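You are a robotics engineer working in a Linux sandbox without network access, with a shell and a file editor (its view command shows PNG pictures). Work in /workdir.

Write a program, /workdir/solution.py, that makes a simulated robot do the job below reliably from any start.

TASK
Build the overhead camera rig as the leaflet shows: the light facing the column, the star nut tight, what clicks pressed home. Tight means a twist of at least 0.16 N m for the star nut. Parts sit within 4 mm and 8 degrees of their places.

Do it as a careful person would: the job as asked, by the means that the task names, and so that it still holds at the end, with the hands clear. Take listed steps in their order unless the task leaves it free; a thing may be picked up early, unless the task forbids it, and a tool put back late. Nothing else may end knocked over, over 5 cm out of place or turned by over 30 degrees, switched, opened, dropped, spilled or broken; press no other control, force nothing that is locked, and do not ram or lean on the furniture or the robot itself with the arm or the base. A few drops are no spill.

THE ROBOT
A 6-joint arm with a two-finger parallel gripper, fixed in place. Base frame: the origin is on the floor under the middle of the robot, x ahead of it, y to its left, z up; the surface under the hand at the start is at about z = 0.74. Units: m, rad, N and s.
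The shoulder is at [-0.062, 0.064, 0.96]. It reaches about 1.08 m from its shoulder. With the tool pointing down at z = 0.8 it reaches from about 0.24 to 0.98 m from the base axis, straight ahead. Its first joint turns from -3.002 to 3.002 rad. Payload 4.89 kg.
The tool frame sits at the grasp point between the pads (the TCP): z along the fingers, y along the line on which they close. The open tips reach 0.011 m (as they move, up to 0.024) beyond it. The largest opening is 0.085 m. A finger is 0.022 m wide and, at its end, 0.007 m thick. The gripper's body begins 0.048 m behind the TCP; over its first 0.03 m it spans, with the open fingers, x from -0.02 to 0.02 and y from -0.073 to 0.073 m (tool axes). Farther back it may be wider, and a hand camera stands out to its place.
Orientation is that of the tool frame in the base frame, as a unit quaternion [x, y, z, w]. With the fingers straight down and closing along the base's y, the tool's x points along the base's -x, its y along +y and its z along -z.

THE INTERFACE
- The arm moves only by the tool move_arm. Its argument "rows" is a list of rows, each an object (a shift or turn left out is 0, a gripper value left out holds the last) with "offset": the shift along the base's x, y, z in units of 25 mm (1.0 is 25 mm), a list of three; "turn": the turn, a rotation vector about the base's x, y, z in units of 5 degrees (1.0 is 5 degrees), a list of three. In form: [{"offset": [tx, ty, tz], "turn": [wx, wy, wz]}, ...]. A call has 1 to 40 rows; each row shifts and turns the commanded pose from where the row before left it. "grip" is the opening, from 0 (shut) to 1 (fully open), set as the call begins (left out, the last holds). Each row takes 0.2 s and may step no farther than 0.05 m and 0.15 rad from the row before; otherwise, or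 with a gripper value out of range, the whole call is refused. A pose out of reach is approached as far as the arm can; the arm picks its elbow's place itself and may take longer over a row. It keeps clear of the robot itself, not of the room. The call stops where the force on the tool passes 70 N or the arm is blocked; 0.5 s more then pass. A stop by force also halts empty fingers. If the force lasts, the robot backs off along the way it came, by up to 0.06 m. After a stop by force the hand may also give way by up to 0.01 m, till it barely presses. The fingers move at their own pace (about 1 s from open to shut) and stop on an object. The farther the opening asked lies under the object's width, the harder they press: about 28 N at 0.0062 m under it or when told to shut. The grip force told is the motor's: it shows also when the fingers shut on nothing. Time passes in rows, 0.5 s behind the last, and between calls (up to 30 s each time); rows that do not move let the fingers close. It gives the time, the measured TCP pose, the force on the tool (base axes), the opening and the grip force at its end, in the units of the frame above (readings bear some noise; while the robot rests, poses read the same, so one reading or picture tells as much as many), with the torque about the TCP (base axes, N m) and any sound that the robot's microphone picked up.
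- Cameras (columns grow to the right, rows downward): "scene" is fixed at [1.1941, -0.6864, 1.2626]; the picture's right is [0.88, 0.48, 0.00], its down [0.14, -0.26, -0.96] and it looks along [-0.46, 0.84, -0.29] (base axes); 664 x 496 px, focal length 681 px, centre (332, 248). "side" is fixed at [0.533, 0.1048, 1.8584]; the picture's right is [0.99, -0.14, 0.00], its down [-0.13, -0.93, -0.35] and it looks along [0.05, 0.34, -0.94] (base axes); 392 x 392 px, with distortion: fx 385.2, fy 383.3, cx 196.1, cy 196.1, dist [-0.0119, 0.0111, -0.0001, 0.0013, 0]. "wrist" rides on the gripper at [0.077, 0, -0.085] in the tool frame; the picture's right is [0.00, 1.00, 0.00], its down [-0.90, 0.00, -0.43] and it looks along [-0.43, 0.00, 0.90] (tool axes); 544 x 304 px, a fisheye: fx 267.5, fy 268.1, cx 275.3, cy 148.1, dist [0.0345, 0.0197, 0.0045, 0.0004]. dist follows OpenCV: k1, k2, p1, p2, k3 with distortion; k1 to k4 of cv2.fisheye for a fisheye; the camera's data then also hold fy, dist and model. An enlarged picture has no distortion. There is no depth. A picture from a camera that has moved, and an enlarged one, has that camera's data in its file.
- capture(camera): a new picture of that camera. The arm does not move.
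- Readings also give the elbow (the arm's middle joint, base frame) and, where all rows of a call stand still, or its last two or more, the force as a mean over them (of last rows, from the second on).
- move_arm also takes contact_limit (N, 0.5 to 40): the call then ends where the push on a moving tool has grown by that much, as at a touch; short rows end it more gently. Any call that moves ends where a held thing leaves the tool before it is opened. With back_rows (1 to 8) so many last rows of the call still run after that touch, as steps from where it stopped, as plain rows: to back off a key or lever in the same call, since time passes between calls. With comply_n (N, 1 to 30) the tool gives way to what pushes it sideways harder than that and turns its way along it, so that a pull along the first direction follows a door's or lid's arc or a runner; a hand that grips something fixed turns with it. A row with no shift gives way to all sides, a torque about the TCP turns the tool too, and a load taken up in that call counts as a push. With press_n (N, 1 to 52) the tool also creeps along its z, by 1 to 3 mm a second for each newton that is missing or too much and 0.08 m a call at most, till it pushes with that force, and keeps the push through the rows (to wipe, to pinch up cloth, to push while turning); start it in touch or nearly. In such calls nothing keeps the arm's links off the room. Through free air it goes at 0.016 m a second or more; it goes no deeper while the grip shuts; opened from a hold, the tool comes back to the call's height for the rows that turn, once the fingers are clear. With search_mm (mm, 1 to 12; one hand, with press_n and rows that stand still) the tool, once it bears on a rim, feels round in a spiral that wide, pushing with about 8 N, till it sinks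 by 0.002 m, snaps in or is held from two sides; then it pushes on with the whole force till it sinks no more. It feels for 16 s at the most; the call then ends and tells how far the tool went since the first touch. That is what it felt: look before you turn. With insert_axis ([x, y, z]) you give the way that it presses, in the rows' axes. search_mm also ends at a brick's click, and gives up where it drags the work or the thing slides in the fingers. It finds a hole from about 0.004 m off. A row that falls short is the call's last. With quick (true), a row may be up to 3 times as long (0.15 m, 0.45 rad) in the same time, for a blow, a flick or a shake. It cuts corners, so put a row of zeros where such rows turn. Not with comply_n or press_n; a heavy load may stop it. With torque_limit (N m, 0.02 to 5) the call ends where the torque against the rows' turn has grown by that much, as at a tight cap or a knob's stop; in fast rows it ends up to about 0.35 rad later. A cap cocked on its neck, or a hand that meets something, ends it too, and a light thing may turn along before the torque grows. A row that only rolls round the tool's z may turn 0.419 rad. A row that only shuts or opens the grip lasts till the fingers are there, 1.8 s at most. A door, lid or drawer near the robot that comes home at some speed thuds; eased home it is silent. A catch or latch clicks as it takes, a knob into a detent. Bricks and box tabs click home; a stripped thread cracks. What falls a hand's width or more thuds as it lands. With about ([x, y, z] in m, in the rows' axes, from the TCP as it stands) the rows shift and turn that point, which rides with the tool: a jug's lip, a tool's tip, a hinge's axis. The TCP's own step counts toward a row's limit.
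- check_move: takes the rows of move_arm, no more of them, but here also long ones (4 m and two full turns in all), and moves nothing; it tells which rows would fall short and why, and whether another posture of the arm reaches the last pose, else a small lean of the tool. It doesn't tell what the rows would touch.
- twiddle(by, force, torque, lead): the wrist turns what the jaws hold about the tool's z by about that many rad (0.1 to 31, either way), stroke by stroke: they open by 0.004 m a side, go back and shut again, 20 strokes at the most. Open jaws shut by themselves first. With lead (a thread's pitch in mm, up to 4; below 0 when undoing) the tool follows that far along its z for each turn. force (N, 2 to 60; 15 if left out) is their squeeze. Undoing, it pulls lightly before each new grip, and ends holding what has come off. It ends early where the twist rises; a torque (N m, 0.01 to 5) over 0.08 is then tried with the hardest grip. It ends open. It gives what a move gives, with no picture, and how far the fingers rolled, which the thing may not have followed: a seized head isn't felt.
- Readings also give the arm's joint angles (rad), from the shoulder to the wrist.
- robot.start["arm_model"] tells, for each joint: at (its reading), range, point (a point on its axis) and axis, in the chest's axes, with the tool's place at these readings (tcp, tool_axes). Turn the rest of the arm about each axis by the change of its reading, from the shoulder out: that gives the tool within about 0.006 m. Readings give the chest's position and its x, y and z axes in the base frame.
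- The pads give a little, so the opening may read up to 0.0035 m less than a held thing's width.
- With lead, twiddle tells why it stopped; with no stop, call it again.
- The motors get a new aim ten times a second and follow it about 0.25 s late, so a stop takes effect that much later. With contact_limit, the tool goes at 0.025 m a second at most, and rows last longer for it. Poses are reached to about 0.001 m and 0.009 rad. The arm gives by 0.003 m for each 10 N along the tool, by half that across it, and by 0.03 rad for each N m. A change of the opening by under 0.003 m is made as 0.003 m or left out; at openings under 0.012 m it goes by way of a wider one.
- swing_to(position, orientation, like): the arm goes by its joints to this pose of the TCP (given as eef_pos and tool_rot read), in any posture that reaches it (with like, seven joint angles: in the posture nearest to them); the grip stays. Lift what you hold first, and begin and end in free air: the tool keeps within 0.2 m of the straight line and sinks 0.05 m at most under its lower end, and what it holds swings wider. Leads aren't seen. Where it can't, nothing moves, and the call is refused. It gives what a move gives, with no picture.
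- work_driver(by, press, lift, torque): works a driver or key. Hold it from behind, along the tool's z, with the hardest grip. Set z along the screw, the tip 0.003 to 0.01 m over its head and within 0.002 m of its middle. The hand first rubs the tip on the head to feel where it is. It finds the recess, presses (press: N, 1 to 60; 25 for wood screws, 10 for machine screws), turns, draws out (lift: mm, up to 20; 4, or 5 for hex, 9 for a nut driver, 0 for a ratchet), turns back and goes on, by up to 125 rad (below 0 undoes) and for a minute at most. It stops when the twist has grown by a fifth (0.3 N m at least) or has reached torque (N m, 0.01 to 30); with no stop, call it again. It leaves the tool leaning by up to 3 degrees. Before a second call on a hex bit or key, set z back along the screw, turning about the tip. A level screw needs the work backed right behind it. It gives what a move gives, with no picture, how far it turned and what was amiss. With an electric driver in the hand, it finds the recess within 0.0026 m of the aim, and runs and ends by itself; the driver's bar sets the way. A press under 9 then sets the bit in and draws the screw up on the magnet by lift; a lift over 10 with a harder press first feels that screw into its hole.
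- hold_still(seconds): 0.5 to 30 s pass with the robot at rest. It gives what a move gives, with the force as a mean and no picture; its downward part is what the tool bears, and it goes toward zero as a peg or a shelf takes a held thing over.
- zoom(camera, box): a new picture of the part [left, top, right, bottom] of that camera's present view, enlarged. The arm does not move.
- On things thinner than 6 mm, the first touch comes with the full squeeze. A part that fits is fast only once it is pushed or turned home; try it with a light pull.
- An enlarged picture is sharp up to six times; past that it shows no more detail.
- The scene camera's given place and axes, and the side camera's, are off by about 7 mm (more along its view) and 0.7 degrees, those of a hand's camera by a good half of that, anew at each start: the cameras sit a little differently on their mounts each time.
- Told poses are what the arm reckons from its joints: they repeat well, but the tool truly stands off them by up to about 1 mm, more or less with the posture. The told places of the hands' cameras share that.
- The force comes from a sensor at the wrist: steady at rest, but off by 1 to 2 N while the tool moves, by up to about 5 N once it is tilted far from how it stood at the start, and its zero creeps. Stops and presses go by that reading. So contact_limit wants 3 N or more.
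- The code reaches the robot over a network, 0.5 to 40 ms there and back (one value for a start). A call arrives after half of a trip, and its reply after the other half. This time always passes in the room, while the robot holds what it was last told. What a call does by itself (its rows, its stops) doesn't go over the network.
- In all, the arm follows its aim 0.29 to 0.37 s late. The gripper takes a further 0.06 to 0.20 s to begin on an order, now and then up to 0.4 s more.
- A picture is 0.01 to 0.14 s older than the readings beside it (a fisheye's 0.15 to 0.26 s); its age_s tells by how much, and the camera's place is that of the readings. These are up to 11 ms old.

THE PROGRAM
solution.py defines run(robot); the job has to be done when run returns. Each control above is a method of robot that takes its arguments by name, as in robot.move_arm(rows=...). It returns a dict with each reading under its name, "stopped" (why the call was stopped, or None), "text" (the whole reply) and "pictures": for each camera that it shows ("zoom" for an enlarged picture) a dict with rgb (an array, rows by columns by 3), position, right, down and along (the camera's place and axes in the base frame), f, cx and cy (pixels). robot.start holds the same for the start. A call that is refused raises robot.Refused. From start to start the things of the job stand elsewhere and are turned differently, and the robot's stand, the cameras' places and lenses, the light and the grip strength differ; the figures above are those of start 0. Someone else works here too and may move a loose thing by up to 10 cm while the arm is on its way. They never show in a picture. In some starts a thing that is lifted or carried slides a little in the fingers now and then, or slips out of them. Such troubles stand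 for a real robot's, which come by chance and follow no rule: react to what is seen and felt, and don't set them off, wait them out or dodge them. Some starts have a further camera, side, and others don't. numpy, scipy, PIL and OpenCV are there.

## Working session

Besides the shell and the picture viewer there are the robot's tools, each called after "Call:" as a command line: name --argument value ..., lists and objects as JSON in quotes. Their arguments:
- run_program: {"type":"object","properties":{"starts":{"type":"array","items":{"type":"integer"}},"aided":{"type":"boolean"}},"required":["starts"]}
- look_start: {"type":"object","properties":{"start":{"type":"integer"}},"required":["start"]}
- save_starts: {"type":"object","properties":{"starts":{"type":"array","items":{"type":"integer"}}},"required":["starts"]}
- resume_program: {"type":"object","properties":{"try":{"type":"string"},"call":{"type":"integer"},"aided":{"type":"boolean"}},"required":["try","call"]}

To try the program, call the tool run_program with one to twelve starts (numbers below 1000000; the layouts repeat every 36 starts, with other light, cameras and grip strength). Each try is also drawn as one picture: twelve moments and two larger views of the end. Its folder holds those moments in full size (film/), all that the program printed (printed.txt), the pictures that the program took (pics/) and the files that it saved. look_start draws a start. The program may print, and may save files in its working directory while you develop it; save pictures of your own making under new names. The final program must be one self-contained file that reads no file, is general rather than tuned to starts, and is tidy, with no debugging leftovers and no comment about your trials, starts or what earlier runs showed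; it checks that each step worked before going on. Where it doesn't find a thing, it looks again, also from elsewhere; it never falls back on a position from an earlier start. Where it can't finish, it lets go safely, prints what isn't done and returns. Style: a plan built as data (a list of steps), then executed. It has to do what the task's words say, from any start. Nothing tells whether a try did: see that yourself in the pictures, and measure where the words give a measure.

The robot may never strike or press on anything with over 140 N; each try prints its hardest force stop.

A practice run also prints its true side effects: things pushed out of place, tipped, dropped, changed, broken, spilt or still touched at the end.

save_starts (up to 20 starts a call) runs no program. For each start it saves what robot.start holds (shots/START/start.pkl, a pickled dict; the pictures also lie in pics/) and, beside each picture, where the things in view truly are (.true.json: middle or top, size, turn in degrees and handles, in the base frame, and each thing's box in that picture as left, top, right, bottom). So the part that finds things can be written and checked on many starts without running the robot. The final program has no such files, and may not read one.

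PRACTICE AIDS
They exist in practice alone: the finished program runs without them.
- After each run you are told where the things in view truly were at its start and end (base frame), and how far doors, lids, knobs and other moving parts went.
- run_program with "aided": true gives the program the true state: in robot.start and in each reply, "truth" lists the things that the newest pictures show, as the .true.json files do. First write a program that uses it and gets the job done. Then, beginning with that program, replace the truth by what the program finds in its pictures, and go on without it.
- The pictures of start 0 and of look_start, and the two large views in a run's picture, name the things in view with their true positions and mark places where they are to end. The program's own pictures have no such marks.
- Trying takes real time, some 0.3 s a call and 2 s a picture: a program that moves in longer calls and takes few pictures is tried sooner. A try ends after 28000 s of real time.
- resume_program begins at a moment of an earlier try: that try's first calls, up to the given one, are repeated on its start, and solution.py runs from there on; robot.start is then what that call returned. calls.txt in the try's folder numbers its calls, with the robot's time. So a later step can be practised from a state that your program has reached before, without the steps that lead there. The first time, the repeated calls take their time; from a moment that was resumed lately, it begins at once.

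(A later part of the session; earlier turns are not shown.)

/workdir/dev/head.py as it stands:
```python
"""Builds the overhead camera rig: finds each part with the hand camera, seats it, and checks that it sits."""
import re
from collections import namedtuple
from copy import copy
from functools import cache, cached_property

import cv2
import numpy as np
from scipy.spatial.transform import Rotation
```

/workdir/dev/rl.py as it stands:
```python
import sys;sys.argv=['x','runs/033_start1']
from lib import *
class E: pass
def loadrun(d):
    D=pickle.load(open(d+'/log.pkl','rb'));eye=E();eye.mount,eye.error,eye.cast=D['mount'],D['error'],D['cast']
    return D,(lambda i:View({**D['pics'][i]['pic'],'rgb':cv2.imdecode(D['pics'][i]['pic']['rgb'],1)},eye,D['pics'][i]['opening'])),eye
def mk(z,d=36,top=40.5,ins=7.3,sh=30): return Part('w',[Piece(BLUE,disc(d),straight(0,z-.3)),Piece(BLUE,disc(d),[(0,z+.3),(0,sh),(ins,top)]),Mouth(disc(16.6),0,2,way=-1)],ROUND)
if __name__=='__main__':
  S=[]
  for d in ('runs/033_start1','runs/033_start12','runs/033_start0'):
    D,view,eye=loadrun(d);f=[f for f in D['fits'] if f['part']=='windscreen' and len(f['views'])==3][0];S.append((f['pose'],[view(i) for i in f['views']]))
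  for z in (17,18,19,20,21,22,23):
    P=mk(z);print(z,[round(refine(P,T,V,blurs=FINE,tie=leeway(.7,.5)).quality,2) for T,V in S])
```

```bash
cd /workdir; wc -l dev/[a-j]_*.py dev/head.py; cat dev/h_plan.py
```

```text
    84 dev/a_geo.py
    98 dev/b_arm.py
   168 dev/c_shape.py
   184 dev/d_parts.py
   353 dev/e_vision.py
   289 dev/f_motion.py
   186 dev/g_bench.py
   146 dev/h_plan.py
   232 dev/i_eyes.py
   458 dev/j_job.py
    11 dev/head.py
  2209 total


# ---------------------------------------------------------------- the plan

# at: where the part's origin ends on the part that takes it (mm); depth: how far it goes in (mm); weight: the part's (N);
# force: the hardest push (N); lean: of that push toward the column (rad); clicks: it is heard going home; twist: N m
Step = namedtuple('Step', 'part onto at depth weight force lean clicks twist', defaults=[0, False, 0])
PLAN = [
    Step(BLACK_COLUMN, STAND, at=(-95, 0, 18), depth=26, weight=1.2, force=36, clicks=True),
    Step(SILVER_COLUMN, BLACK_COLUMN, at=(0, 0, 95), depth=21, weight=1.0, force=36, clicks=True),
    Step(BOOM, SILVER_COLUMN, at=(0, 0, 65), depth=35, weight=1.6, force=14),
    Step(NUT, SILVER_COLUMN, at=(0, 0, 85), depth=15, weight=0.2, force=36, twist=0.28),
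    Step(WEIGHT, BOOM, at=(-66, 0, 14), depth=40, weight=3.9, force=10),
    Step(CAMERA, BOOM, at=(120, 0, -10.5), depth=24.5, weight=1.6, force=8),
    Step(BATTERY, CAMERA, at=(0, 0, 58.5), depth=5, weight=0.5, force=34, lean=0.36, clicks=True),
    Step(MICROPHONE, BOOM, at=(57, 0, 14), depth=13, weight=0.8, force=34, clicks=True),
    Step(WINDSCREEN, MICROPHONE, at=(0, 0, 40), depth=20, weight=0.1, force=6),
    Step(LIGHT, STAND, at=(95, 55, 18), depth=16, weight=0.6, force=36, clicks=True),
]
STEP_FOR = {step.part: step for step in PLAN}
HOVER, PITCH, THREAD, REGRASP = 0.01, 1 * MM, 7.4 * MM, 2.0
PLAY = np.radians(3.2)  # how far the boom can turn on the column
Transfer = namedtuple('Transfer', 'cost hold width back stopover')  # stopover: where to set the part down, if not at its seat


def unfit(step):
    """Infinite for the holds with which the step cannot be done; what is screwed on has to be held along its axis."""
    holds = holds_of(step.part)
    return np.where(holds.firm & ((holds.poses[:, 2, 2] < -0.99) | (not step.twist)), 0, np.inf)


def seat_costs(hand, bench, step):
    """The cost of each hold for putting the step's part in place."""
    return unfit(step) + reach(hand, step.part, bench.seat(step), step.depth * MM + HOVER, bench.obstacles(step.part)).costs


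def stopovers(hand, bench, part, near, keep_out=Solids()):
    """Poses in which the part may be set down, and for each the costs of the holds; it should not be left to roll."""
    poses, world = list(bench.resting_places(part, near, keep_out)), bench.obstacles(part)
    costs = [reach(hand, part, T, LIFT, world).costs + 0.8 * (part.turns > 4 and abs(T[2, 2]) < 0.99) for T in poses]
    return poses, np.reshape(costs, (len(poses), len(holds_of(part).costs)))


def plan_transfer(hand, bench, part, final=None, keep_out=Solids(), whim=0.0):
    """How to take a part next: for its seat, given the holds' final costs, directly or by stopovers; else just to set it aside."""
    holds, T = holds_of(part), bench.poses[part]
    here = reach(hand, part, T, LIFT, bench.obstacles(part))
    first = here.costs + whim * hand.rng.random(len(here.costs))
    totals, places = [first + (np.inf if final is None else final)], [None]
    if totals[0].min() > first.min() + REGRASP + (0 if final is None else final.min()) or 2 + REGRASP < totals[0].min():
        poses, costs = stopovers(hand, bench, part, part.middle(T), keep_out)
        onward = np.zeros(len(poses))
        if final is not None and poses:
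            onward = (costs + final).min(axis=1)
            hops = np.array([(costs + row).min(axis=1) for row in costs]) + REGRASP
            for _ in range(3):
                onward = np.minimum(onward, (hops + onward).min(axis=1))
        totals, places = totals + list(first + costs + onward[:, None] + REGRASP), places + poses
    place, k = np.unravel_index(np.argmin(totals), np.shape(totals))
    return Transfer(totals[place][k], here.poses[k], holds.widths[k], holds.backs[k], places[place])


def plan_hold(hand, bench, part, rise=0, extra=0):
    """How to take hold of a part that stays where it is, or nearly."""
    holds, here = holds_of(part), reach(hand, part, bench.poses[part], rise, bench.obstacles(part))
    k = np.argmin(here.costs + extra)
    if (here.costs + extra)[k] == np.inf:
        raise Setback(f'there is no way to take hold of the {part.name}')
    return Transfer(here.costs[k], here.poses[k], holds.widths[k], holds.backs[k], None)


def plan_regrip(hand, bench, step):
    """How to take hold of a part that is in its seat, to go on with its step."""
    return plan_hold(hand, bench, step.part, 4 * MM, unfit(step))


def plan_drag(hand, bench, part):
    """How to draw a part with the finger tips to where it can be taken: the tool's pose on it, and the shift."""
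    T, world = bench.poses[part], bench.obstacles(part)
    hull, middle, options = carry(T, part.hull), part.middle(T), []
    for shift in np.concatenate([spin(Z, np.arange(12) * np.pi / 6)[..., 0] * length for length in (0.04, 0.07, 0.11)]):
        gaps = world.distance(hull + 3 * MM * Z + np.linspace(0, shift, 8)[:, None]).min(axis=1)
        if gaps.min() > min(gaps[0], 0) - MM and carry(inv(bench.table), hull + shift)[:, 1].min() > -0.29:
            costs = np.sort(reach(hand, part, shifted(T, shift), LIFT, world).costs)
            if costs[0] < np.inf:
                options.append((np.minimum(costs[:8], 8).mean() + 15 * np.linalg.norm(shift), shift))
    tops = carry(T, part.skin[part.normals @ T[2, :3] > 0.85])
    tops = tops[np.argsort(np.linalg.norm((tops - middle)[:, :2], axis=1))][:60:4]
    for _, shift in sorted(options, key=lambda option: option[0])[:4] if len(tops) else ():
        tools = np.concatenate([fingertips_on(top, [0, 15, 30, 45]) for top in tops])
        costs = (access(hand, shifted(tools, 7 * MM * Z), 0, 0, LIFT, bench.obstacles())
                 + access(hand, shifted(tools, shift + 7 * MM * Z), 0, 0, LIFT, world)
                 + 150 * np.repeat(np.linalg.norm((tops - middle)[:, :2], axis=1), len(tools) // len(tops)))
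        if costs.min() < np.inf:
            return tools[costs.argmin()], shift
    raise Setback(f'there is no way to take the {part.name}')


def awkwardness(hand, bench, stand, bound):
    """How hard the remaining steps would be with the stand at this pose; infinite once it passes the bound."""
    trial = copy(bench)
    trial.table, trial.last_seen = bench.table @ pose(None, -6 * MM * Y), {}
    trial.poses = {part: T for part, T in bench.poses.items() if part in bench.rig + BOARDS}
    trial.move(STAND, stand)
    steps, total = [step for step in PLAN if step.part not in bench.rig], 0
    for step in steps:
        trial.poses[step.part] = seat = trial.seat(step) @ pose(spin(Z, PLAY * (step.part is BOOM)))
        way = np.concatenate([carry(shifted(seat, rise * Z), step.part.hull) for rise in (0, step.depth * MM + HOVER)])
        total += 6 * ramp(bench.room().distance(way).min(), 12 * MM, 0) ** 2
    for step in steps[::-1]:
        if total < bound:
            total += max(seat_costs(hand, trial, step).min() - 1, 0)
        del trial.poses[step.part]
    return total if total < bound else np.inf


def between(A, B, shares):
    """Poses on the straight way from A to B."""
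    return pose(spin(rotvec(B[:3, :3] @ A[:3, :3].T), shares) @ A[:3, :3], A[:3, 3] + np.outer(shares, B[:3, 3] - A[:3, 3]))


def plan_shift(hand, bench, urge):
    """The least shift of the stand that leaves room to build, if one is needed: its goal, what it sweeps, the parts in its way."""
    now, table = bench.poses[STAND], bench.table
    best, shift = awkwardness(hand, bench, now, np.inf) + urge, None
    moves = grid(np.array([0, -25, 25]) * MM, np.arange(0, -0.121, -0.015), np.radians([0, -14, 14, -28, 28, -45, 45, -70, 70]))
    prices = 1.5 + 12 * np.hypot(moves[:, 0], moves[:, 1]) + 3 * np.abs(moves[:, 2])
    picks = reach(hand, STAND, now, 0, bench.obstacles(STAND)).costs
    fixed = bench.room() + bench.things(without=LOOSE + [STAND])
    outline = STAND.points[STAND.points[:, 2] < 2 * MM][::3] + 5 * MM * Z
    for k in np.argsort(prices)[1:]:
        if prices[k] >= best:
            break
        goal = shifted(pose(spin(Z, moves[k, 2]) @ now[:3, :3], now[:3, 3]), table[:3, :3] @ (*moves[k, :2], 0))
        way = between(now, goal, np.linspace(0, 1, 9))
        gaps = fixed.distance(carry(way, outline)).min(axis=1)
        if (inv(table) @ goal)[1, 3] < -0.25 or gaps.min() < min(gaps[0] - MM, 3 * MM):
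            continue
        swept = sum((STAND.solids.at(T) for T in way), Solids())
        blockers = [part for part, T in bench.poses.items()
                    if part in LOOSE and part not in bench.rig and swept.distance(carry(T, part.hull)).min() < 4 * MM]
        price = prices[k] + REGRASP * len(blockers)
        total = price + awkwardness(hand, bench, goal, best - price)
        if total < best and (picks + reach(hand, STAND, goal, 0, bench.obstacles(*bench.rig, *blockers)).costs).min() < np.inf:
            best, shift = total, (goal, swept, blockers)
    return shift
```

```bash
cd /workdir; cat dev/g_bench.py; cat dev/t5.py; cat dev/off.py
```

```text
# ---------------------------------------------------------------- what is where

class Bench:
    """The table's frame and the latest pose of every part."""

    def __init__(self, table, base):
        self.table, self.base, self.poses, self.rig = table, base, {}, [STAND]
        self.last_seen = {}  # of parts that have been lost sight of; the hand keeps clear of these places

    def seat(self, step):
        """The pose at which the step's part belongs."""
        return self.poses[step.onto] @ pose(None, np.array(step.at) * MM)

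    def at_seat(self, part, T=None):
        """Whether the part, as noted or at pose T, is in its seat or on top of it."""
        step, T = STEP_FOR[part], self.poses.get(part) if T is None else T
        if T is None or not (step.onto in self.rig or self.at_seat(step.onto)):
            return False
        x, y, z = part.middle(inv(self.seat(step)) @ T) - part.centre
        return np.hypot(x, y) < 0.025 and -0.02 < z < step.depth * MM + 0.02

    def room(self, margin=0):
        """Table tops; then wall, leaflet with its ledge, the neighbours' things and the pedestal, with a margin."""
        tops = (Solids.box((-2, -0.32, -0.06), (2, 0.1, 0)) + Solids.box((-2, -0.9, -0.06), (-0.485, 0, 0))
                + Solids.box((0.485, -0.9, -0.06), (2, 0, 0)))
        around = (Solids.box((-2, 0.027, -1), (2, 1, 2)) + Solids.box((-0.24, -0.026, 0.147), (0.24, 0.1, 0.17))
                  + Solids.box((-0.235, -0.002, -0.16), (0.235, 0.05, 0.17)).at(shifted(turned(X, -6), (0, 0, 0.31)))
                  + Solids.box((-2, -0.9, 0), (-0.65, 0.1, 0.3)) + Solids.box((0.63, -0.9, 0), (2, 0.1, 0.3)))
        return (tops + around.grown(margin)).at(self.table) + Solids.box(self.base - (0.2, 0.2, 1), self.base + (0.14, 0.2, -0.14))

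    def things(self, without=(), margin=0):
        """The parts as solids; the loose ones with a margin."""
        return sum((part.solids.at(T).grown(margin * (part in LOOSE and part not in self.rig))
                    for part, T in self.poses.items() if part not in without), Solids())

    def obstacles(self, *without):
        lost = (part.solids.at(T) for part, T in self.last_seen.items())
        return sum(lost, self.room(4 * MM) + self.things(without, 1.5 * MM))

    def hiders(self, *without):
        return self.room() + sum((part.core.at(T) for part, T in self.poses.items() if part not in without), Solids())

    def floor(self, points):
        """The points set down on whatever bears the parts: table, boards or stand."""
        bearers, points = self.things(without=LOOSE), points * (1, 1, 0) + TABLE_HEIGHT * Z
        heights = [height * (bearers.distance(points + (height - MM) * Z) < 0) for height in (8 * MM, 18 * MM)]
        return points + np.maximum(*heights)[..., None] * Z

    def feet(self, step=0.007, near=None, within=np.inf):
        """Points where something may rest."""
        points = carry(self.table, grid(np.arange(-0.62, 0.62, step), np.arange(-0.36, 0.02, step), [0]))
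        return self.floor(points if near is None else points[np.linalg.norm((points - near)[:, :2], axis=1) < within])

    def resting_places(self, part, near, keep_out):
        """For each way in which the part can lie: two level places, well apart, with the most room around them."""
        spots = grid(np.arange(-0.42, 0.43, 0.015), np.arange(-0.25, -0.07, 0.012), [0])
        feet, world = self.floor(carry(self.table, spots)), self.obstacles(part) + keep_out
        others = np.concatenate([carry(T, other.hull) for other, T in self.poses.items() if other is not part]) - feet[:, None]
        room = np.linalg.norm(others[..., :2], axis=-1) + 2 * np.maximum(0.025 - others[..., 2], 0) + (others[..., 2] < 3 * MM)
        merit = np.minimum(room.min(axis=1), np.minimum(0.02 - 0.7 * spots[:, 1], 0.12)) - 0.05 * np.linalg.norm(feet - near, axis=1)
        for rest in part.rests:
            for degrees in range(0, 360 // part.turns if abs(rest[2, 2]) > 0.99 else 360, 45):
                T = part.laid(self.table[:3, :3] @ spin(Z, np.radians(degrees)) @ rest, np.zeros(3))
                hull = carry(T, part.hull[::4])
                support = self.floor(feet[:, None] + hull * min(1 + 8 * MM / part.radius, 0.09 / part.radius))
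                clear = world.distance(feet[:, None] + hull + 8 * MM * Z, 0.01).min(axis=1) > 7 * MM
                inside = spots[:, 1] + (hull @ self.table[:3, 1]).min() > -0.275
                worth = np.where(clear & inside & (np.ptp(support[..., 2], axis=1) < MM), merit, -1)
                for _ in range(2):
                    if worth.max() > -1:
                        yield shifted(T, feet[worth.argmax()])
                        worth[np.linalg.norm(feet - feet[worth.argmax()], axis=1) < 0.12] = -1

    def likelihood(self, part, fit):
        """A fit's quality, lessened if the part would hover, sink into something or share room with another."""
        if self.at_seat(part, fit.pose):
            return fit.quality
        hull = carry(fit.pose, part.hull)
        gap = self.hiders(part).distance(hull).min()
        shared = (self.things(without=[part, *BOARDS]).distance(hull) < 2 * MM).mean()
        usual = any(abs(fit.pose[2, :3] @ rest[2]) > 0.9 for rest in part.rests[:1])
        return fit.quality * (1 - 0.4 * ramp(abs(gap), 3 * MM, 8 * MM)) * ramp(shared, 0.6, 0.25) * (1 if usual else 0.85)

    def identify(self, parts, views, feet, rng, wrong=()):
        """Finds these parts in the views, the surest first, but not at poses known to be wrong."""
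        self.last_seen.update({part: self.poses.pop(part) for part in parts if part in self.poses})
        fits = [(part, fit) for part in parts for fit in search(part, views, feet, rng, self.hiders())]
        fits += [(step.part, refine(step.part, self.seat(step), views, self.hiders(), tie=leeway(2, 3)))
                 for step in PLAN if step.part in parts and step.onto in self.poses]
        fits = [(part, fit) for part, fit in fits
                if not any(part is other and part.differ(fit.pose, T)[0] < 0.012 for other, T in wrong)]
        while fits:
            scores = [self.likelihood(part, fit) for part, fit in fits]
            if max(scores) < 0.25:
                break
            found, fit = fits[np.argmax(scores)]
            self.poses[found] = found.righted(fit.pose)
            self.last_seen.pop(found, None)
            fits = [(part, fit) for part, fit in fits if part is not found]

    def built_on(self, base):
        """A part of the rig and all that it bears."""
        members = [base]
        for step in PLAN:
            if step.onto in members and step.part in self.poses and (step.part in self.rig or self.at_seat(step.part)):
                members.append(step.part)
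        return members

    def move(self, base, T):
        """Notes a new pose of a part of the rig; what is built on it goes with it."""
        change = T @ np.linalg.inv(self.poses[base])
        self.poses.update({member: change @ self.poses[member] for member in self.built_on(base)})


# ---------------------------------------------------------------- grasps

SIDE_GAP, LIFT = 3 * MM, 0.025
Holds = namedtuple('Holds', 'poses widths backs costs firm')  # poses: of the tool in the part's frame; backs: lengths of approach
Reach = namedtuple('Reach', 'costs poses')  # for each hold: its cost at some place, and the best of its equals


def run_up(part, holds, widths):
    """How far the tool has to draw back from each hold for its fingers to be clear of the part."""
    points = carry(inv(holds), part.hull)
    nearest = np.where(np.abs(points[..., 0]) < 0.03, points[..., 2], 1).min(axis=-1)
    return np.clip(tip_reach(widths) - nearest + 0.016, 0.035, 0.09)


@cache
def holds_of(part):
    """The ways to hold a part, its symmetry left out."""
    groups = []
    for rank, (middle, axis, width) in enumerate([*part.holds, *part.spares]):
        width, around = width * MM, 360 // part.turns if axis is Z else 360 if part.turns == 1 else 181
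        lean, sign, depth = grid(np.radians(np.arange(0, around, 15)), [1, -1], np.array([2, 6, 10, 15]) * MM).T
        z, y = spin(axis, lean) @ (-X if axis is Z else -Z), sign[:, None] * axis
        holds = pose(np.stack([np.cross(y, z), y, z], axis=-1), np.multiply(middle, MM) + z * (depth - tip_reach(width))[:, None])
        body = (part.solids.distance(carry(holds, HAND_BALLS[:, :3])) - HAND_BALLS[:, 3]).min(axis=1)
        shut, wide = (finger_gap(holds, opening, part.solids) for opening in (width + 2 * MM, width + 4 * SIDE_GAP))
        free = (body > 5 * MM) & (shut > 0) & (wide > 1.5 * MM)
        firm = np.full(len(holds), rank < len(part.holds))
        costs = np.where(firm, 0.3 * rank, 2) + ((depth - 15 * MM) / (10 * MM)) ** 2
        groups.append([column[free] for column in (holds, np.full(len(holds), width), run_up(part, holds, width), costs, firm)])
    return Holds(*map(np.concatenate, zip(*groups)))


def access(hand, tools, width, back, rise, world, least=0.5 * MM):
    """The cost of each tool pose at which to take or leave something, with room to draw back open and to rise shut."""
    costs, which = np.full(len(tools), np.inf), np.flatnonzero(tools[:, 2, 2] < 0.1)
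    usable, q = hand.postures(tools[which])
    which, opening, backward = which[usable], width + 2 * SIDE_GAP, -tools[:, :3, 2] * np.reshape(back, (-1, 1))
    gap, slack = np.ones(len(q)), np.ones(len(q))
    for share, lift, fingers in ((0, 0, opening), (0, 0, width), (1, 0, opening), (0.4, 0, opening), (0, rise, width)):
        if not len(q):
            return costs
        there = shifted(tools[which], share * backward[which] + lift * Z)
        posture = hand.arm.joints(there)
        slack = np.where(np.abs(posture - q).max(axis=1) < 0.8, np.minimum(slack, hand.arm.slack(posture)), -1)
        body = hand.arm.gap(np.where(slack[:, None] > 0, posture, q), world)
        gap = np.minimum(gap, np.minimum(finger_gap(there, fingers, world), body / 2))
        keep = (gap > least) & (slack > 0)
        which, q, gap, slack = which[keep], q[keep], gap[keep], slack[keep]
    lean = angle_between(tools[which, :3, 2], -Z)
    costs[which] = 2.5 * ramp(gap, 6 * MM, 0) ** 2 + 2 * ramp(slack, 0.25, 0) + 0.6 * lean ** 2 + 0.05 * hand.effort(q)
    return costs


def reach(hand, part, T, rise, world):
    """How well each of the part's holds can be used on the part at pose T."""
    holds = holds_of(part)
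    equals = part.symmetries[None] @ holds.poses[:, None]
    costs = np.full(equals.shape[:2], np.inf)
    for width in np.unique(holds.widths):
        group = holds.widths == width
        tools, backs = T @ equals[group].reshape(-1, 4, 4), np.repeat(holds.backs[group], part.turns)
        costs[group] = access(hand, tools, width, backs, rise, world).reshape(-1, part.turns)
    best = np.arange(len(costs)), costs.argmin(axis=1)
    return Reach(costs[best] + holds.costs / 2, equals[best])


def fingertips_on(spot, leans):
    """Tool poses, leaning by these degrees, in which the lowest edge of the shut finger tips lies on a spot."""
    heading, lean, roll = np.radians(grid(np.arange(0, 360, 30), leans, np.arange(0, 360, 90))).T
    rot = spin(Z, heading) @ spin(Y, np.pi - lean) @ spin(Z, roll)
    edge = unit(-rot[:, 2] * (1, 1, 0)) * (10 * MM, 6 * MM, 0) + tip_reach(0) * Z
    return pose(rot, spot - np.einsum('nij,nj->ni', rot, edge))
from lib import *
class H(Hand):
    def __init__(s): s.arm=Arm(pickle.load(open('shots/0/start.pkl','rb')));s.q=np.array([.7,.3,1.6,1.8,1.57,0]);s.rng=np.random.default_rng(0);s.barred=[];s.load=None;s.width=.085
PART={p.name:p for p in LOOSE+BOARDS+[STAND]}
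def load(d):
    table,P=pickle.load(open(d+'/poses.pkl','rb'));bench=Bench(table,np.array([.06,0,.96]));bench.poses={PART[n]:T for n,T in P.items()};return bench
if __name__=='__main__':
  for d in sys.argv[1:]:
    bench=load(d);table=bench.table
    h=H();t=time.time();out=[d[14:]];r=plan_shift(h,bench,0)
    if r:
        g=inv(table)@r[0];e=inv(table)@bench.poses[STAND];out.append(f'shift {(g-e)[:2,3].round(3)/MM} {np.degrees(rotvec(g[:3,:3]@e[:3,:3].T)[2]):.0f} {[p.name for p in r[2]]}');bench.move(STAND,r[0])
    for step in PLAN:
        o=step.part.name[:3]
        for k in range(4):
            tr=plan_transfer(h,bench,step.part,seat_costs(h,bench,step));o+=f' {tr.cost:.1f}'
            if tr.cost==np.inf:
                try: tool,sh=plan_drag(h,bench,step.part);o+=f' DRAG{(table[:3,:3].T@sh/MM)[:2].round()} lean{np.degrees(angle_between(tool[:3,2],-Z)):.0f}';bench.poses[step.part]=shifted(bench.poses[step.part],sh);continue
                except Setback: o+=' NODRAG'
            if tr.stopover is None: break
            bench.poses[step.part]=tr.stopover;o+='>'
        out.append(o);bench.poses[step.part]=bench.seat(step);bench.rig.append(step.part)
    print(' '.join(out),f'{time.time()-t:.0f}s',flush=True)
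from rl import *
import types
def mk(d,k):
    D,view,eye=loadrun(d);st=D['states'][k]
    s=st['start'];s={**s,'pictures':{n:{**p,'rgb':np.full(p['rgb'],128,np.uint8)} for n,p in s['pictures'].items()}}
    h=Hand(types.SimpleNamespace(start=s));P={p.name:p for p in LOOSE+BOARDS+[STAND]}
    b=Bench(st['table'],h.arm.base);b.poses={P[k]:T for k,T in st['poses'].items()};b.rig=[P[k] for k in st['rig']]
    h.q=st['q'];h.tool=h.arm.tool(h.q);h.width=st['width'];h.eye.mount,h.eye.error,h.eye.cast=st['eye']
    return h,b,D,view
```

```bash
cd /workdir; cat dev/j_job.py
```

```text
# ---------------------------------------------------------------- doing the work

PAD_FRICTION, LIGHT_PULL, SQUASH = 0.75, 3.0, 5 * MM


class Builder:
    """Carries out the plan."""

    def __init__(self, robot):
        self.hand = hand = Hand(robot)
        pictures = robot.start['pictures']
        self.bench = Bench(find_table([pictures['scene'], pictures['wrist']], hand.arm.base).pose, hand.arm.base)
        self.scout, self.planned_for, self.fast = Scout(hand, self.bench), None, set()
        self.setbacks = self.detours = self.surveyed = self.reviews = 0

    def go(self, tool):
        """Travels to a tool pose."""
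        goal = self.hand.arm.joints(tool)
        if self.hand.arm.slack(goal) < -0.03 or not self.hand.travel(goal, self.bench.obstacles(), self.bench.table):
            raise Setback('there is no free way')

    def opening_for(self, part, tool, width, back):
        """The widest useful opening with which the fingers pass freely to or from a hold."""
        way, world = shifted(np.tile(tool, (4, 1, 1)), -np.outer(np.linspace(0, back, 4), tool[:3, 2])), self.bench.obstacles(part)
        openings = np.minimum(width + 2 * (SIDE_GAP + np.arange(5) * MM), FULL_OPENING)
        gaps = [min(finger_gap(way, opening, world).min(), (opening - width) / 2 - 3 * MM) for opening in openings]
        return openings[np.argmax(gaps + 0.05 * openings)]

    def take(self, part, transfer, views):
        """Shuts the fingers on a part, after a last look at it."""
        hand, bench = self.hand, self.bench
        tool = bench.poses[part] @ transfer.hold
        opening = self.opening_for(part, tool, transfer.width, transfer.back)
        hand.grip(opening)
        self.go(shifted(tool, -transfer.back * tool[:3, 2]))
        hand.rest()
        near = part.hull[np.linalg.norm(part.hull - transfer.hold[:3, 3], axis=1) < 0.1]
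        view, hiders = hand.snap(carry(bench.poses[part], near)), bench.hiders(part)
        fit = refine(part, bench.poses[part], views + [view], hiders, FINE, leeway(3, 0.3 if part is STAND else 5))
        last = refine(part, fit.pose, [view], hiders, FINE[-1:])
        if last.quality < 0.55 * fit.quality and last.shown > 25:
            raise Setback(f'the {part.name} has moved')
        bench.poses[part], tool = fit.pose, fit.pose @ transfer.hold
        hand.slide(shifted(tool, -(transfer.back - 0.008) * tool[:3, 2]), 0.05)
        hand.slide(tool, 0.02, contact_limit=6)
        if hand.stopped or not self.clasp(part, transfer.width):
            hand.grip(opening)
            hand.withdraw(transfer.back)
            raise Setback(f'the fingers did not get hold of the {part.name}')
        hand.load = Load(part, inv(hand.tool) @ bench.poses.pop(part), transfer.width if part.squashed else hand.width)

    def clasp(self, part, width):
        """Shuts the fingers on a part of this width, lightly on a soft one; True if they hold it."""
        hand = self.hand
        if not part.squashed:
            hand.grip(0)
            return hand.squeeze > 5 and abs(hand.width - width) < 4.5 * MM
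        for _ in range(3):
            if hand.cradle(width - SQUASH) and hand.squeeze > 1.5:
                return True
            hand.grip(width + 2 * SIDE_GAP)
        return False

    def lift(self, height):
        self.hand.feel_to(shifted(self.hand.tool, height * Z), limit=15)
        self.scout.check_load()

    def release(self):
        """Lets go of the load where it is and draws back."""
        hand, (part, grip, width) = self.hand, self.hand.load
        back = run_up(part, inv(grip), width)
        self.bench.poses[part], hand.load = hand.tool @ grip, None
        hand.grip(self.opening_for(part, hand.tool, width, back))
        hand.withdraw(back)

    def placement(self, T, rise):
        """Of the equal ways to bring the load down to pose T, the best one's cost and turn."""
        part, grip, width = self.hand.load
        tools, back = T @ part.symmetries @ inv(grip), run_up(part, inv(grip), width)
        costs = access(self.hand, tools, width, back, rise[2], self.bench.obstacles(), least=-1.5 * MM)
        return costs.min(), part.symmetries[costs.argmin()]

    def hover(self, T, rise, points=()):
        """Brings the load over a pose and measures it there; returns its turn and a view that shows the points, too."""
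        hand = self.hand
        for _ in range(3):
            cost, symmetry = self.placement(T, rise)
            if cost == np.inf:
                break
            self.go(shifted(T, rise) @ symmetry @ inv(hand.load.grip))
            before, view = hand.load.grip, self.scout.check_load(points)
            distance, angle = hand.load.part.differ(before, hand.load.grip)
            if distance < 4 * MM and angle < 0.08:
                return symmetry, view
        raise Setback(f'the {hand.load.part.name} cannot be put there as it is held')

    def set_down(self, T):
        """Stands the load at a pose on the table and lets go of it."""
        hand = self.hand
        symmetry, _ = self.hover(T, LIFT * Z)
        hand.settle_at(shifted(T, 8 * MM * Z) @ symmetry @ inv(hand.load.grip))
        hand.slide(shifted(hand.tool, -14 * MM * Z), 0.005, contact_limit=3)
        hand.require_load()
        self.release()

    def height(self, step):
        """How far the load is above its seat."""
        return (inv(self.bench.seat(step)) @ self.hand.tool @ self.hand.load.grip)[2, 3]

    def way_in(self, step):
        """The direction in which the step's part is pressed."""
        return self.bench.poses[STAND][:3, :3] @ spin(Y, step.lean) @ -Z

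    def line_up(self, step):
        """Brings the load just over its seat, checking both on the way."""
        hand, bench, depth = self.hand, self.bench, step.depth * MM
        seat = bench.seat(step)
        mouth = carry(seat, grid([-0.02, 0.02], [-0.02, 0.02], [depth - 0.02, depth]))
        symmetry, view = self.hover(seat, (depth + HOVER) * seat[:3, 2], mouth)
        hiders = bench.hiders(step.onto) + step.part.solids.at(hand.tool @ hand.load.grip)
        fit = refine(step.onto, bench.poses[step.onto], [view], hiders, FINE, leeway(0.7, 0.2))
        if fit.quality > 0.4:
            bench.move(step.onto, fit.pose)
        elif fit.quality < 0.12 and fit.shown > 60:
            raise Setback(f'the {step.onto.name} has moved')
        hand.settle_at(bench.seat(step) @ pose(None, (depth + 3 * MM) * Z) @ symmetry @ inv(hand.load.grip))

    def lower(self, step):
        """Feels the load down into its seat, searching for the opening if it meets the rim."""
        hand, down = self.hand, -self.bench.seat(step)[:3, 2]
        entered = THREAD + 3 * MM if step.twist else (step.depth - 8 if step.part.squashed else np.clip(step.depth / 2, 4, 6)) * MM
        for attempt in range(4):
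            for height, speed in ((step.depth * MM - 7 * MM, 0.005), (-1.5 * MM, 0.01)):
                if self.height(step) > max(height, -1.5 * MM) + MM:
                    hand.slide(shifted(hand.tool, (self.height(step) - height) * down), speed, contact_limit=4 + attempt)
                    if hand.stopped:
                        break
            hand.require_load()
            if step.part.squashed:
                self.scout.check_load()
            if self.height(step) < entered:
                return
            if attempt in (1, 2) and not step.part.squashed:
                hand.bear(down, 9, search_mm=4)
                hand.bear(down, 1)
        hand.slide(shifted(hand.tool, (self.height(step) - step.depth * MM - HOVER) * down), 0.03)
        raise Setback(f'the {step.part.name} did not find its way in')

    def press(self, step):
        """Pushes the load home as hard as the hold allows; True if something clicked."""
        hand, before = self.hand, self.hand.clicks
        if step.clicks or step.twist:
            hand.push(self.way_in(step), min(step.force, PAD_FRICTION * hand.squeeze), lambda: hand.clicks > before)
        elif self.height(step) > 1.5 * MM and not step.part.squashed:
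            hand.push(self.way_in(step), step.force, lambda: self.height(step) < 0)
        hand.require_load()
        hand.load = hand.load._replace(grip=inv(hand.tool) @ shifted(hand.tool @ hand.load.grip, max(-self.height(step), 0) * Z))
        return hand.clicks > before

    def touch(self, tool):
        """Feels the shut finger tips down onto something at a tool pose."""
        self.hand.grip(0)
        self.go(shifted(tool, LIFT * Z))
        self.hand.slide(shifted(tool, -4 * MM * Z), 0.01, contact_limit=4)

    def tamp(self, step):
        """Presses a part that stands in its seat with the shut finger tips."""
        hand, bench, before = self.hand, self.bench, self.hand.clicks
        top = carry(bench.poses[step.part], step.part.corners[:, 2].max() * Z[None])
        tools = fingertips_on(top, [0, 15, 30])
        costs = access(hand, tools, 0, 0, LIFT, bench.obstacles(step.part)) + 3 * angle_between(tools[:, :3, 2], -Z)
        if costs.min() == np.inf:
            raise Setback(f'there is no way to press on the {step.part.name}')
        self.touch(tools[costs.argmin()])
        hand.push(self.way_in(step), step.force, lambda: hand.clicks > before)
        hand.slide(shifted(hand.tool, LIFT * Z), 0.05)

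    def drag(self, part):
        """Draws a part that the fingers cannot get around to a freer place."""
        hand, bench = self.hand, self.bench
        tool, shift = plan_drag(hand, bench, part)
        self.touch(tool)
        force = 6 + 2 * STEP_FOR[part].weight
        hand.bear(-Z, force)
        hand.slide(shifted(hand.tool, shift), 0.02, press_n=force, insert_axis=(-Z).tolist())
        hand.bear(-Z, 1, rows=8)
        hand.slide(shifted(hand.tool, LIFT * Z), 0.05)
        bench.poses[part] = shifted(bench.poses[part], 0.6 * shift)

    def secure(self):
        """Tries the column with a light pull at the nut; if a joint of it has let go, sets it upright and presses it home."""
        hand, bench, nut = self.hand, self.bench, STEP_FOR[NUT]
        weight = sum(step.weight for step in PLAN if step.part in bench.rig or bench.at_seat(step.part))
        for _ in range(5):
            if not hand.load:
                views = self.scout.view_seat(nut)
                self.scout.sits(nut, views)
                self.take(NUT, plan_regrip(hand, bench, nut), views)
            if hand.tug(weight + LIGHT_PULL):
                hand.pops = 0
                return
            held = hand.tool @ hand.load.grip
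            hand.settle_at(pose(frame(Z, held[:3, 0]), (*bench.seat(PLAN[0])[:2, 3], held[2, 3])) @ inv(hand.load.grip))
            if not self.press(nut):
                self.release()
                self.tamp(nut)
        raise Setback('the column does not hold')

    def free_roll(self):
        """The range of the last joint within which the hand can turn where it is."""
        hand = self.hand
        q = np.tile(hand.q, (121, 1))
        q[:, 5] = np.linspace(hand.arm.low[5] + 0.1, hand.arm.high[5] - 0.1, len(q))
        world = self.bench.obstacles(BOOM, SILVER_COLUMN)
        gaps = np.minimum(hand.arm.gap(q, world), finger_gap(hand.arm.tool(q), hand.load.width + 3 * SIDE_GAP, world))
        blocked = q[gaps < min(2 * MM, gaps[np.abs(q[:, 5] - hand.q[5]).argmin()] - MM), 5]
        return max([q[0, 5], *blocked[blocked < hand.q[5]] + 0.05]), min([q[-1, 5], *blocked[blocked > hand.q[5]] - 0.05])

    def unwind(self):
        """Takes the twist off the nut; if it has made a joint of the column let go, squares that up and presses it home."""
        if self.hand.twist > 0.12:
            self.hand.roll(-0.025)
        if self.hand.pops:
            self.hand.roll(-PLAY, 0.012)
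            self.secure()

    def regrip(self, step, height):
        """Opens, turns back by whole points of the star, goes down to the nut's height and shuts again."""
        hand, point = self.hand, np.pi / 3
        self.unwind()
        back = np.floor((hand.q[5] - self.free_roll()[0]) / point) * point
        hand.grip(hand.load.width + 3 * SIDE_GAP)
        hand.roll(-back, 0.4, self.height(step) - height)
        hand.grip(0)
        if abs(hand.width - hand.load.width) > 3 * MM:
            raise Setback('the fingers have lost the star nut')

    def screw(self, step):
        """Runs the held nut down, stroke by stroke, and tightens it."""
        hand, height = self.hand, self.height(step)
        for _ in range(60):
            if self.free_roll()[1] - hand.q[5] < 0.8:
                self.regrip(step, max(height, 0))
            start, end = hand.q[5], self.free_roll()[1]
            stroke = min(end - start, 5.2)
            if hand.twist < 0.07:
                hand.roll(stroke, 0.13, stroke / 2 / np.pi * PITCH, torque_limit=0.07)
            for creep in range(60):
                if hand.twist >= step.twist:
                    self.unwind()
                    return self.secure()
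                if end - hand.q[5] < 0.03 or (creep > 8 and hand.twist < 0.07):
                    break
                hand.roll(0.025 if hand.twist > 0.15 else 0.05)
            height -= (hand.q[5] - start) / 2 / np.pi * PITCH
            if height < -THREAD:
                break
        raise Setback('the star nut does not get tight')

    def set_aside(self, part, keep_out=Solids()):
        views = self.scout.locate(part)
        transfer = plan_transfer(self.hand, self.bench, part, None, keep_out, self.setbacks / 2)
        if transfer.cost == np.inf:
            raise Setback(f'the {part.name} cannot be moved out of the way')
        self.take(part, transfer, views)
        self.lift(LIFT)
        self.set_down(transfer.stopover)

    def make_room(self, urge=0):
        """Draws the stand clear of the wall, if the rig cannot well be built where it is."""
        hand, bench = self.hand, self.bench
        if not urge and self.planned_for is not None and STAND.differ(self.planned_for, bench.poses[STAND])[0] < 5 * MM:
            return
        for attempt in range(4):
            shift = plan_shift(hand, bench, 0 if attempt else urge)
            if shift is None:
                break
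            goal, swept, blockers = shift
            for part in blockers:
                self.set_aside(part, swept)
            now, there = bench.poses[STAND], reach(hand, STAND, goal, 0, bench.obstacles(*bench.rig))
            self.take(STAND, plan_hold(hand, bench, STAND, extra=there.costs), [])
            hand.follow(between(now, goal, np.linspace(0, 1, 26)[1:]) @ inv(hand.load.grip), contact_limit=35)
            self.release()
            bench.poses[STAND], moved = now, bench.poses[STAND]
            bench.move(STAND, moved)
            self.scout.measure_stand()
        self.planned_for = bench.poses[STAND]

    def clear_for(self, part):
        """Sets aside a neighbour that keeps the fingers from a part; if none does, draws the part out."""
        hand, bench, T = self.hand, self.bench, self.bench.poses[part]
        loose = [other for other in bench.poses if other in LOOSE and other not in [part, *bench.rig]]
        loose.sort(key=lambda other: part.solids.at(T).distance(carry(bench.poses[other], other.hull), 0.3).min())
        now = reach(hand, part, T, LIFT, bench.obstacles(part)).costs.min()
        for other in loose[:3]:
            if reach(hand, part, T, LIFT, bench.obstacles(part, other)).costs.min() < min(now - 1, 3):
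                if reach(hand, other, bench.poses[other], LIFT, bench.obstacles(other)).costs.min() < np.inf:
                    return self.set_aside(other, part.solids.at(T).grown(0.06))
        self.drag(part)

    def bring(self, step):
        """Takes the step's part and brings it into its seat; False if it only got as far as a stopover."""
        hand, bench, part = self.hand, self.bench, step.part
        views = self.scout.locate(part)
        across, height, tilt, turn = self.scout.misfit(step, bench.poses[part])
        if across < 3.5 * MM and -5 * MM < height < step.depth * MM - 2 * MM and max(tilt, turn) < 0.12:
            self.take(part, plan_regrip(hand, bench, step), views)
            if step.clicks and hand.tug(step.weight + LIGHT_PULL / (3 if part is BATTERY else 1)):
                self.fast.add(part)
        else:
            rise = max(LIFT, bench.at_seat(part) * (step.depth * MM + HOVER - height))
            final = seat_costs(hand, bench, step)
            transfer = plan_transfer(hand, bench, part, final, whim=self.setbacks / 2)
            if transfer.cost == np.inf:
                if self.detours > 1 and plan_transfer(hand, bench, part).cost < np.inf or final.min() == np.inf:
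                    self.make_room(urge=3)
                else:
                    self.clear_for(part)
                return False
            self.take(part, transfer, views)
            self.fast.discard(part)
            self.lift(rise)
            if transfer.stopover is not None:
                self.set_down(transfer.stopover)
                return False
            self.line_up(step)
        if part not in self.fast:
            self.lower(step)
        return True

    def make_fast(self, step):
        """Goes on until the step's click has been heard and every joint that let go is home again; True if that took work."""
        hand, worked = self.hand, False
        for attempt in range(3):
            if hand.clicks < step.clicks and hand.pops and NUT in self.fast:
                self.secure()
                self.release()
                worked = True
            if hand.clicks >= step.clicks or not step.clicks or step.part in self.fast:
                self.fast.add(step.part)
                return worked or attempt > 0
            if attempt < 2:
                self.tamp(step)
        raise Setback(f'the {step.part.name} did not click')

    def seated(self, step):
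        return self.scout.sits(step, self.scout.view_seat(step), step.clicks and step.part in self.fast)

    def advance(self, step):
        """Takes the step's part one move nearer to its seat; adds it to the rig once it is seen to sit."""
        hand, bench, scout, part = self.hand, self.bench, self.scout, step.part
        if not scout.measure_seat(step):
            if step.onto is not STAND:
                bench.rig = [member for member in bench.rig if member not in bench.built_on(step.onto)]
            raise Setback(f'the {step.onto.name} is not in its place')
        self.make_room()
        placed = bench.at_seat(part) and (part in self.fast or not (step.clicks or step.twist))
        if not (placed and self.seated(step)):
            if not self.bring(step):
                self.detours += 1
                if self.detours > 5:
                    raise Setback(f'the {part.name} gets no nearer to its place')
                return
            if step.twist:
                self.screw(step)
                self.fast.add(part)
            elif part not in self.fast and self.press(step) and not hand.pops:
                self.fast.add(part)
            self.release()
            if part.squashed:
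                self.tamp(step)
            if not self.seated(step):
                raise Setback(f'the {part.name} does not sit')
        if self.make_fast(step) and not self.seated(step):
            raise Setback(f'the {part.name} does not sit any more')
        bench.rig.append(part)
        hand.clicks, hand.pops = 0, 0 if NUT in self.fast else hand.pops
        self.setbacks = self.detours = self.surveyed = 0

    def review(self):
        """Looks over what tops the finished rig; a part that does not sit any more is taken off the list of what is done."""
        bench, steps = self.bench, [STEP_FOR[part] for part in (WEIGHT, BATTERY, WINDSCREEN)]
        points = np.concatenate([carry(bench.poses[part], part.hull[::4]) for part in bench.built_on(BOOM)])
        views = self.scout.inspect(BOOM, carry(inv(bench.poses[BOOM]), points), 3)
        for step in steps:
            if not self.scout.sits(step, views, proven=True):
                bench.rig.remove(step.part)

    def let_go(self):
        """Frees the hand: leaves the load in its seat if it is in there, else sets it down on the table."""
        hand, bench = self.hand, self.bench
        if not hand.load:
            return
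        hand.rest()
        part, step = hand.load.part, STEP_FOR.get(hand.load.part)
        T = hand.tool @ hand.load.grip
        if not hand.holds_load():
            hand.load = None
            if step and not bench.at_seat(part, T):
                return self.scout.look_around()
            bench.poses[part] = T
            return hand.spread(bench.obstacles())
        if not step or (bench.at_seat(part, T) and self.height(step) < step.depth * MM):
            return self.release()
        poses = list(bench.resting_places(part, hand.tool[:3, 3], Solids()))
        if not poses:
            raise Setback(f'there is no room to set the {part.name} down')
        self.set_down(min(poses, key=lambda T: self.placement(T, LIFT * Z)[0] + self.setbacks * hand.rng.random()))

    def missing(self):
        return [step for step in PLAN if step.part not in self.bench.rig]

    def proceed(self):
        """Does the next thing that is due; False when nothing is left."""
        self.let_go()
        if STAND not in self.bench.poses:
            self.scout.explore()
        elif self.setbacks >= self.surveyed + 3:
            self.surveyed = self.setbacks
            self.scout.look_around()
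        elif self.missing():
            self.advance(self.missing()[0])
        elif self.reviews < 3:
            self.review()
            self.reviews += 1 if self.missing() else 3
        else:
            return False
        return True

    def leave(self):
        """Frees the hand and takes it clear of the work; False while it is not."""
        self.let_go()
        if STAND in self.bench.poses:
            self.scout.stand_back()
        return False

    def persist(self, action, rounds, patience):
        """Repeats an action as long as it has more to do, and tries it again after a setback."""
        for _ in range(rounds):
            try:
                if not action():
                    return
            except Setback as setback:
                print(setback)
                self.setbacks += 1
                if self.setbacks > patience:
                    return


def run(robot):
    builder = Builder(robot)
    builder.persist(builder.proceed, rounds=120, patience=10)
    builder.persist(builder.leave, rounds=6, patience=20)
    if builder.missing():
        print('not done:', ', '.join(step.part.name for step in builder.missing()))
```

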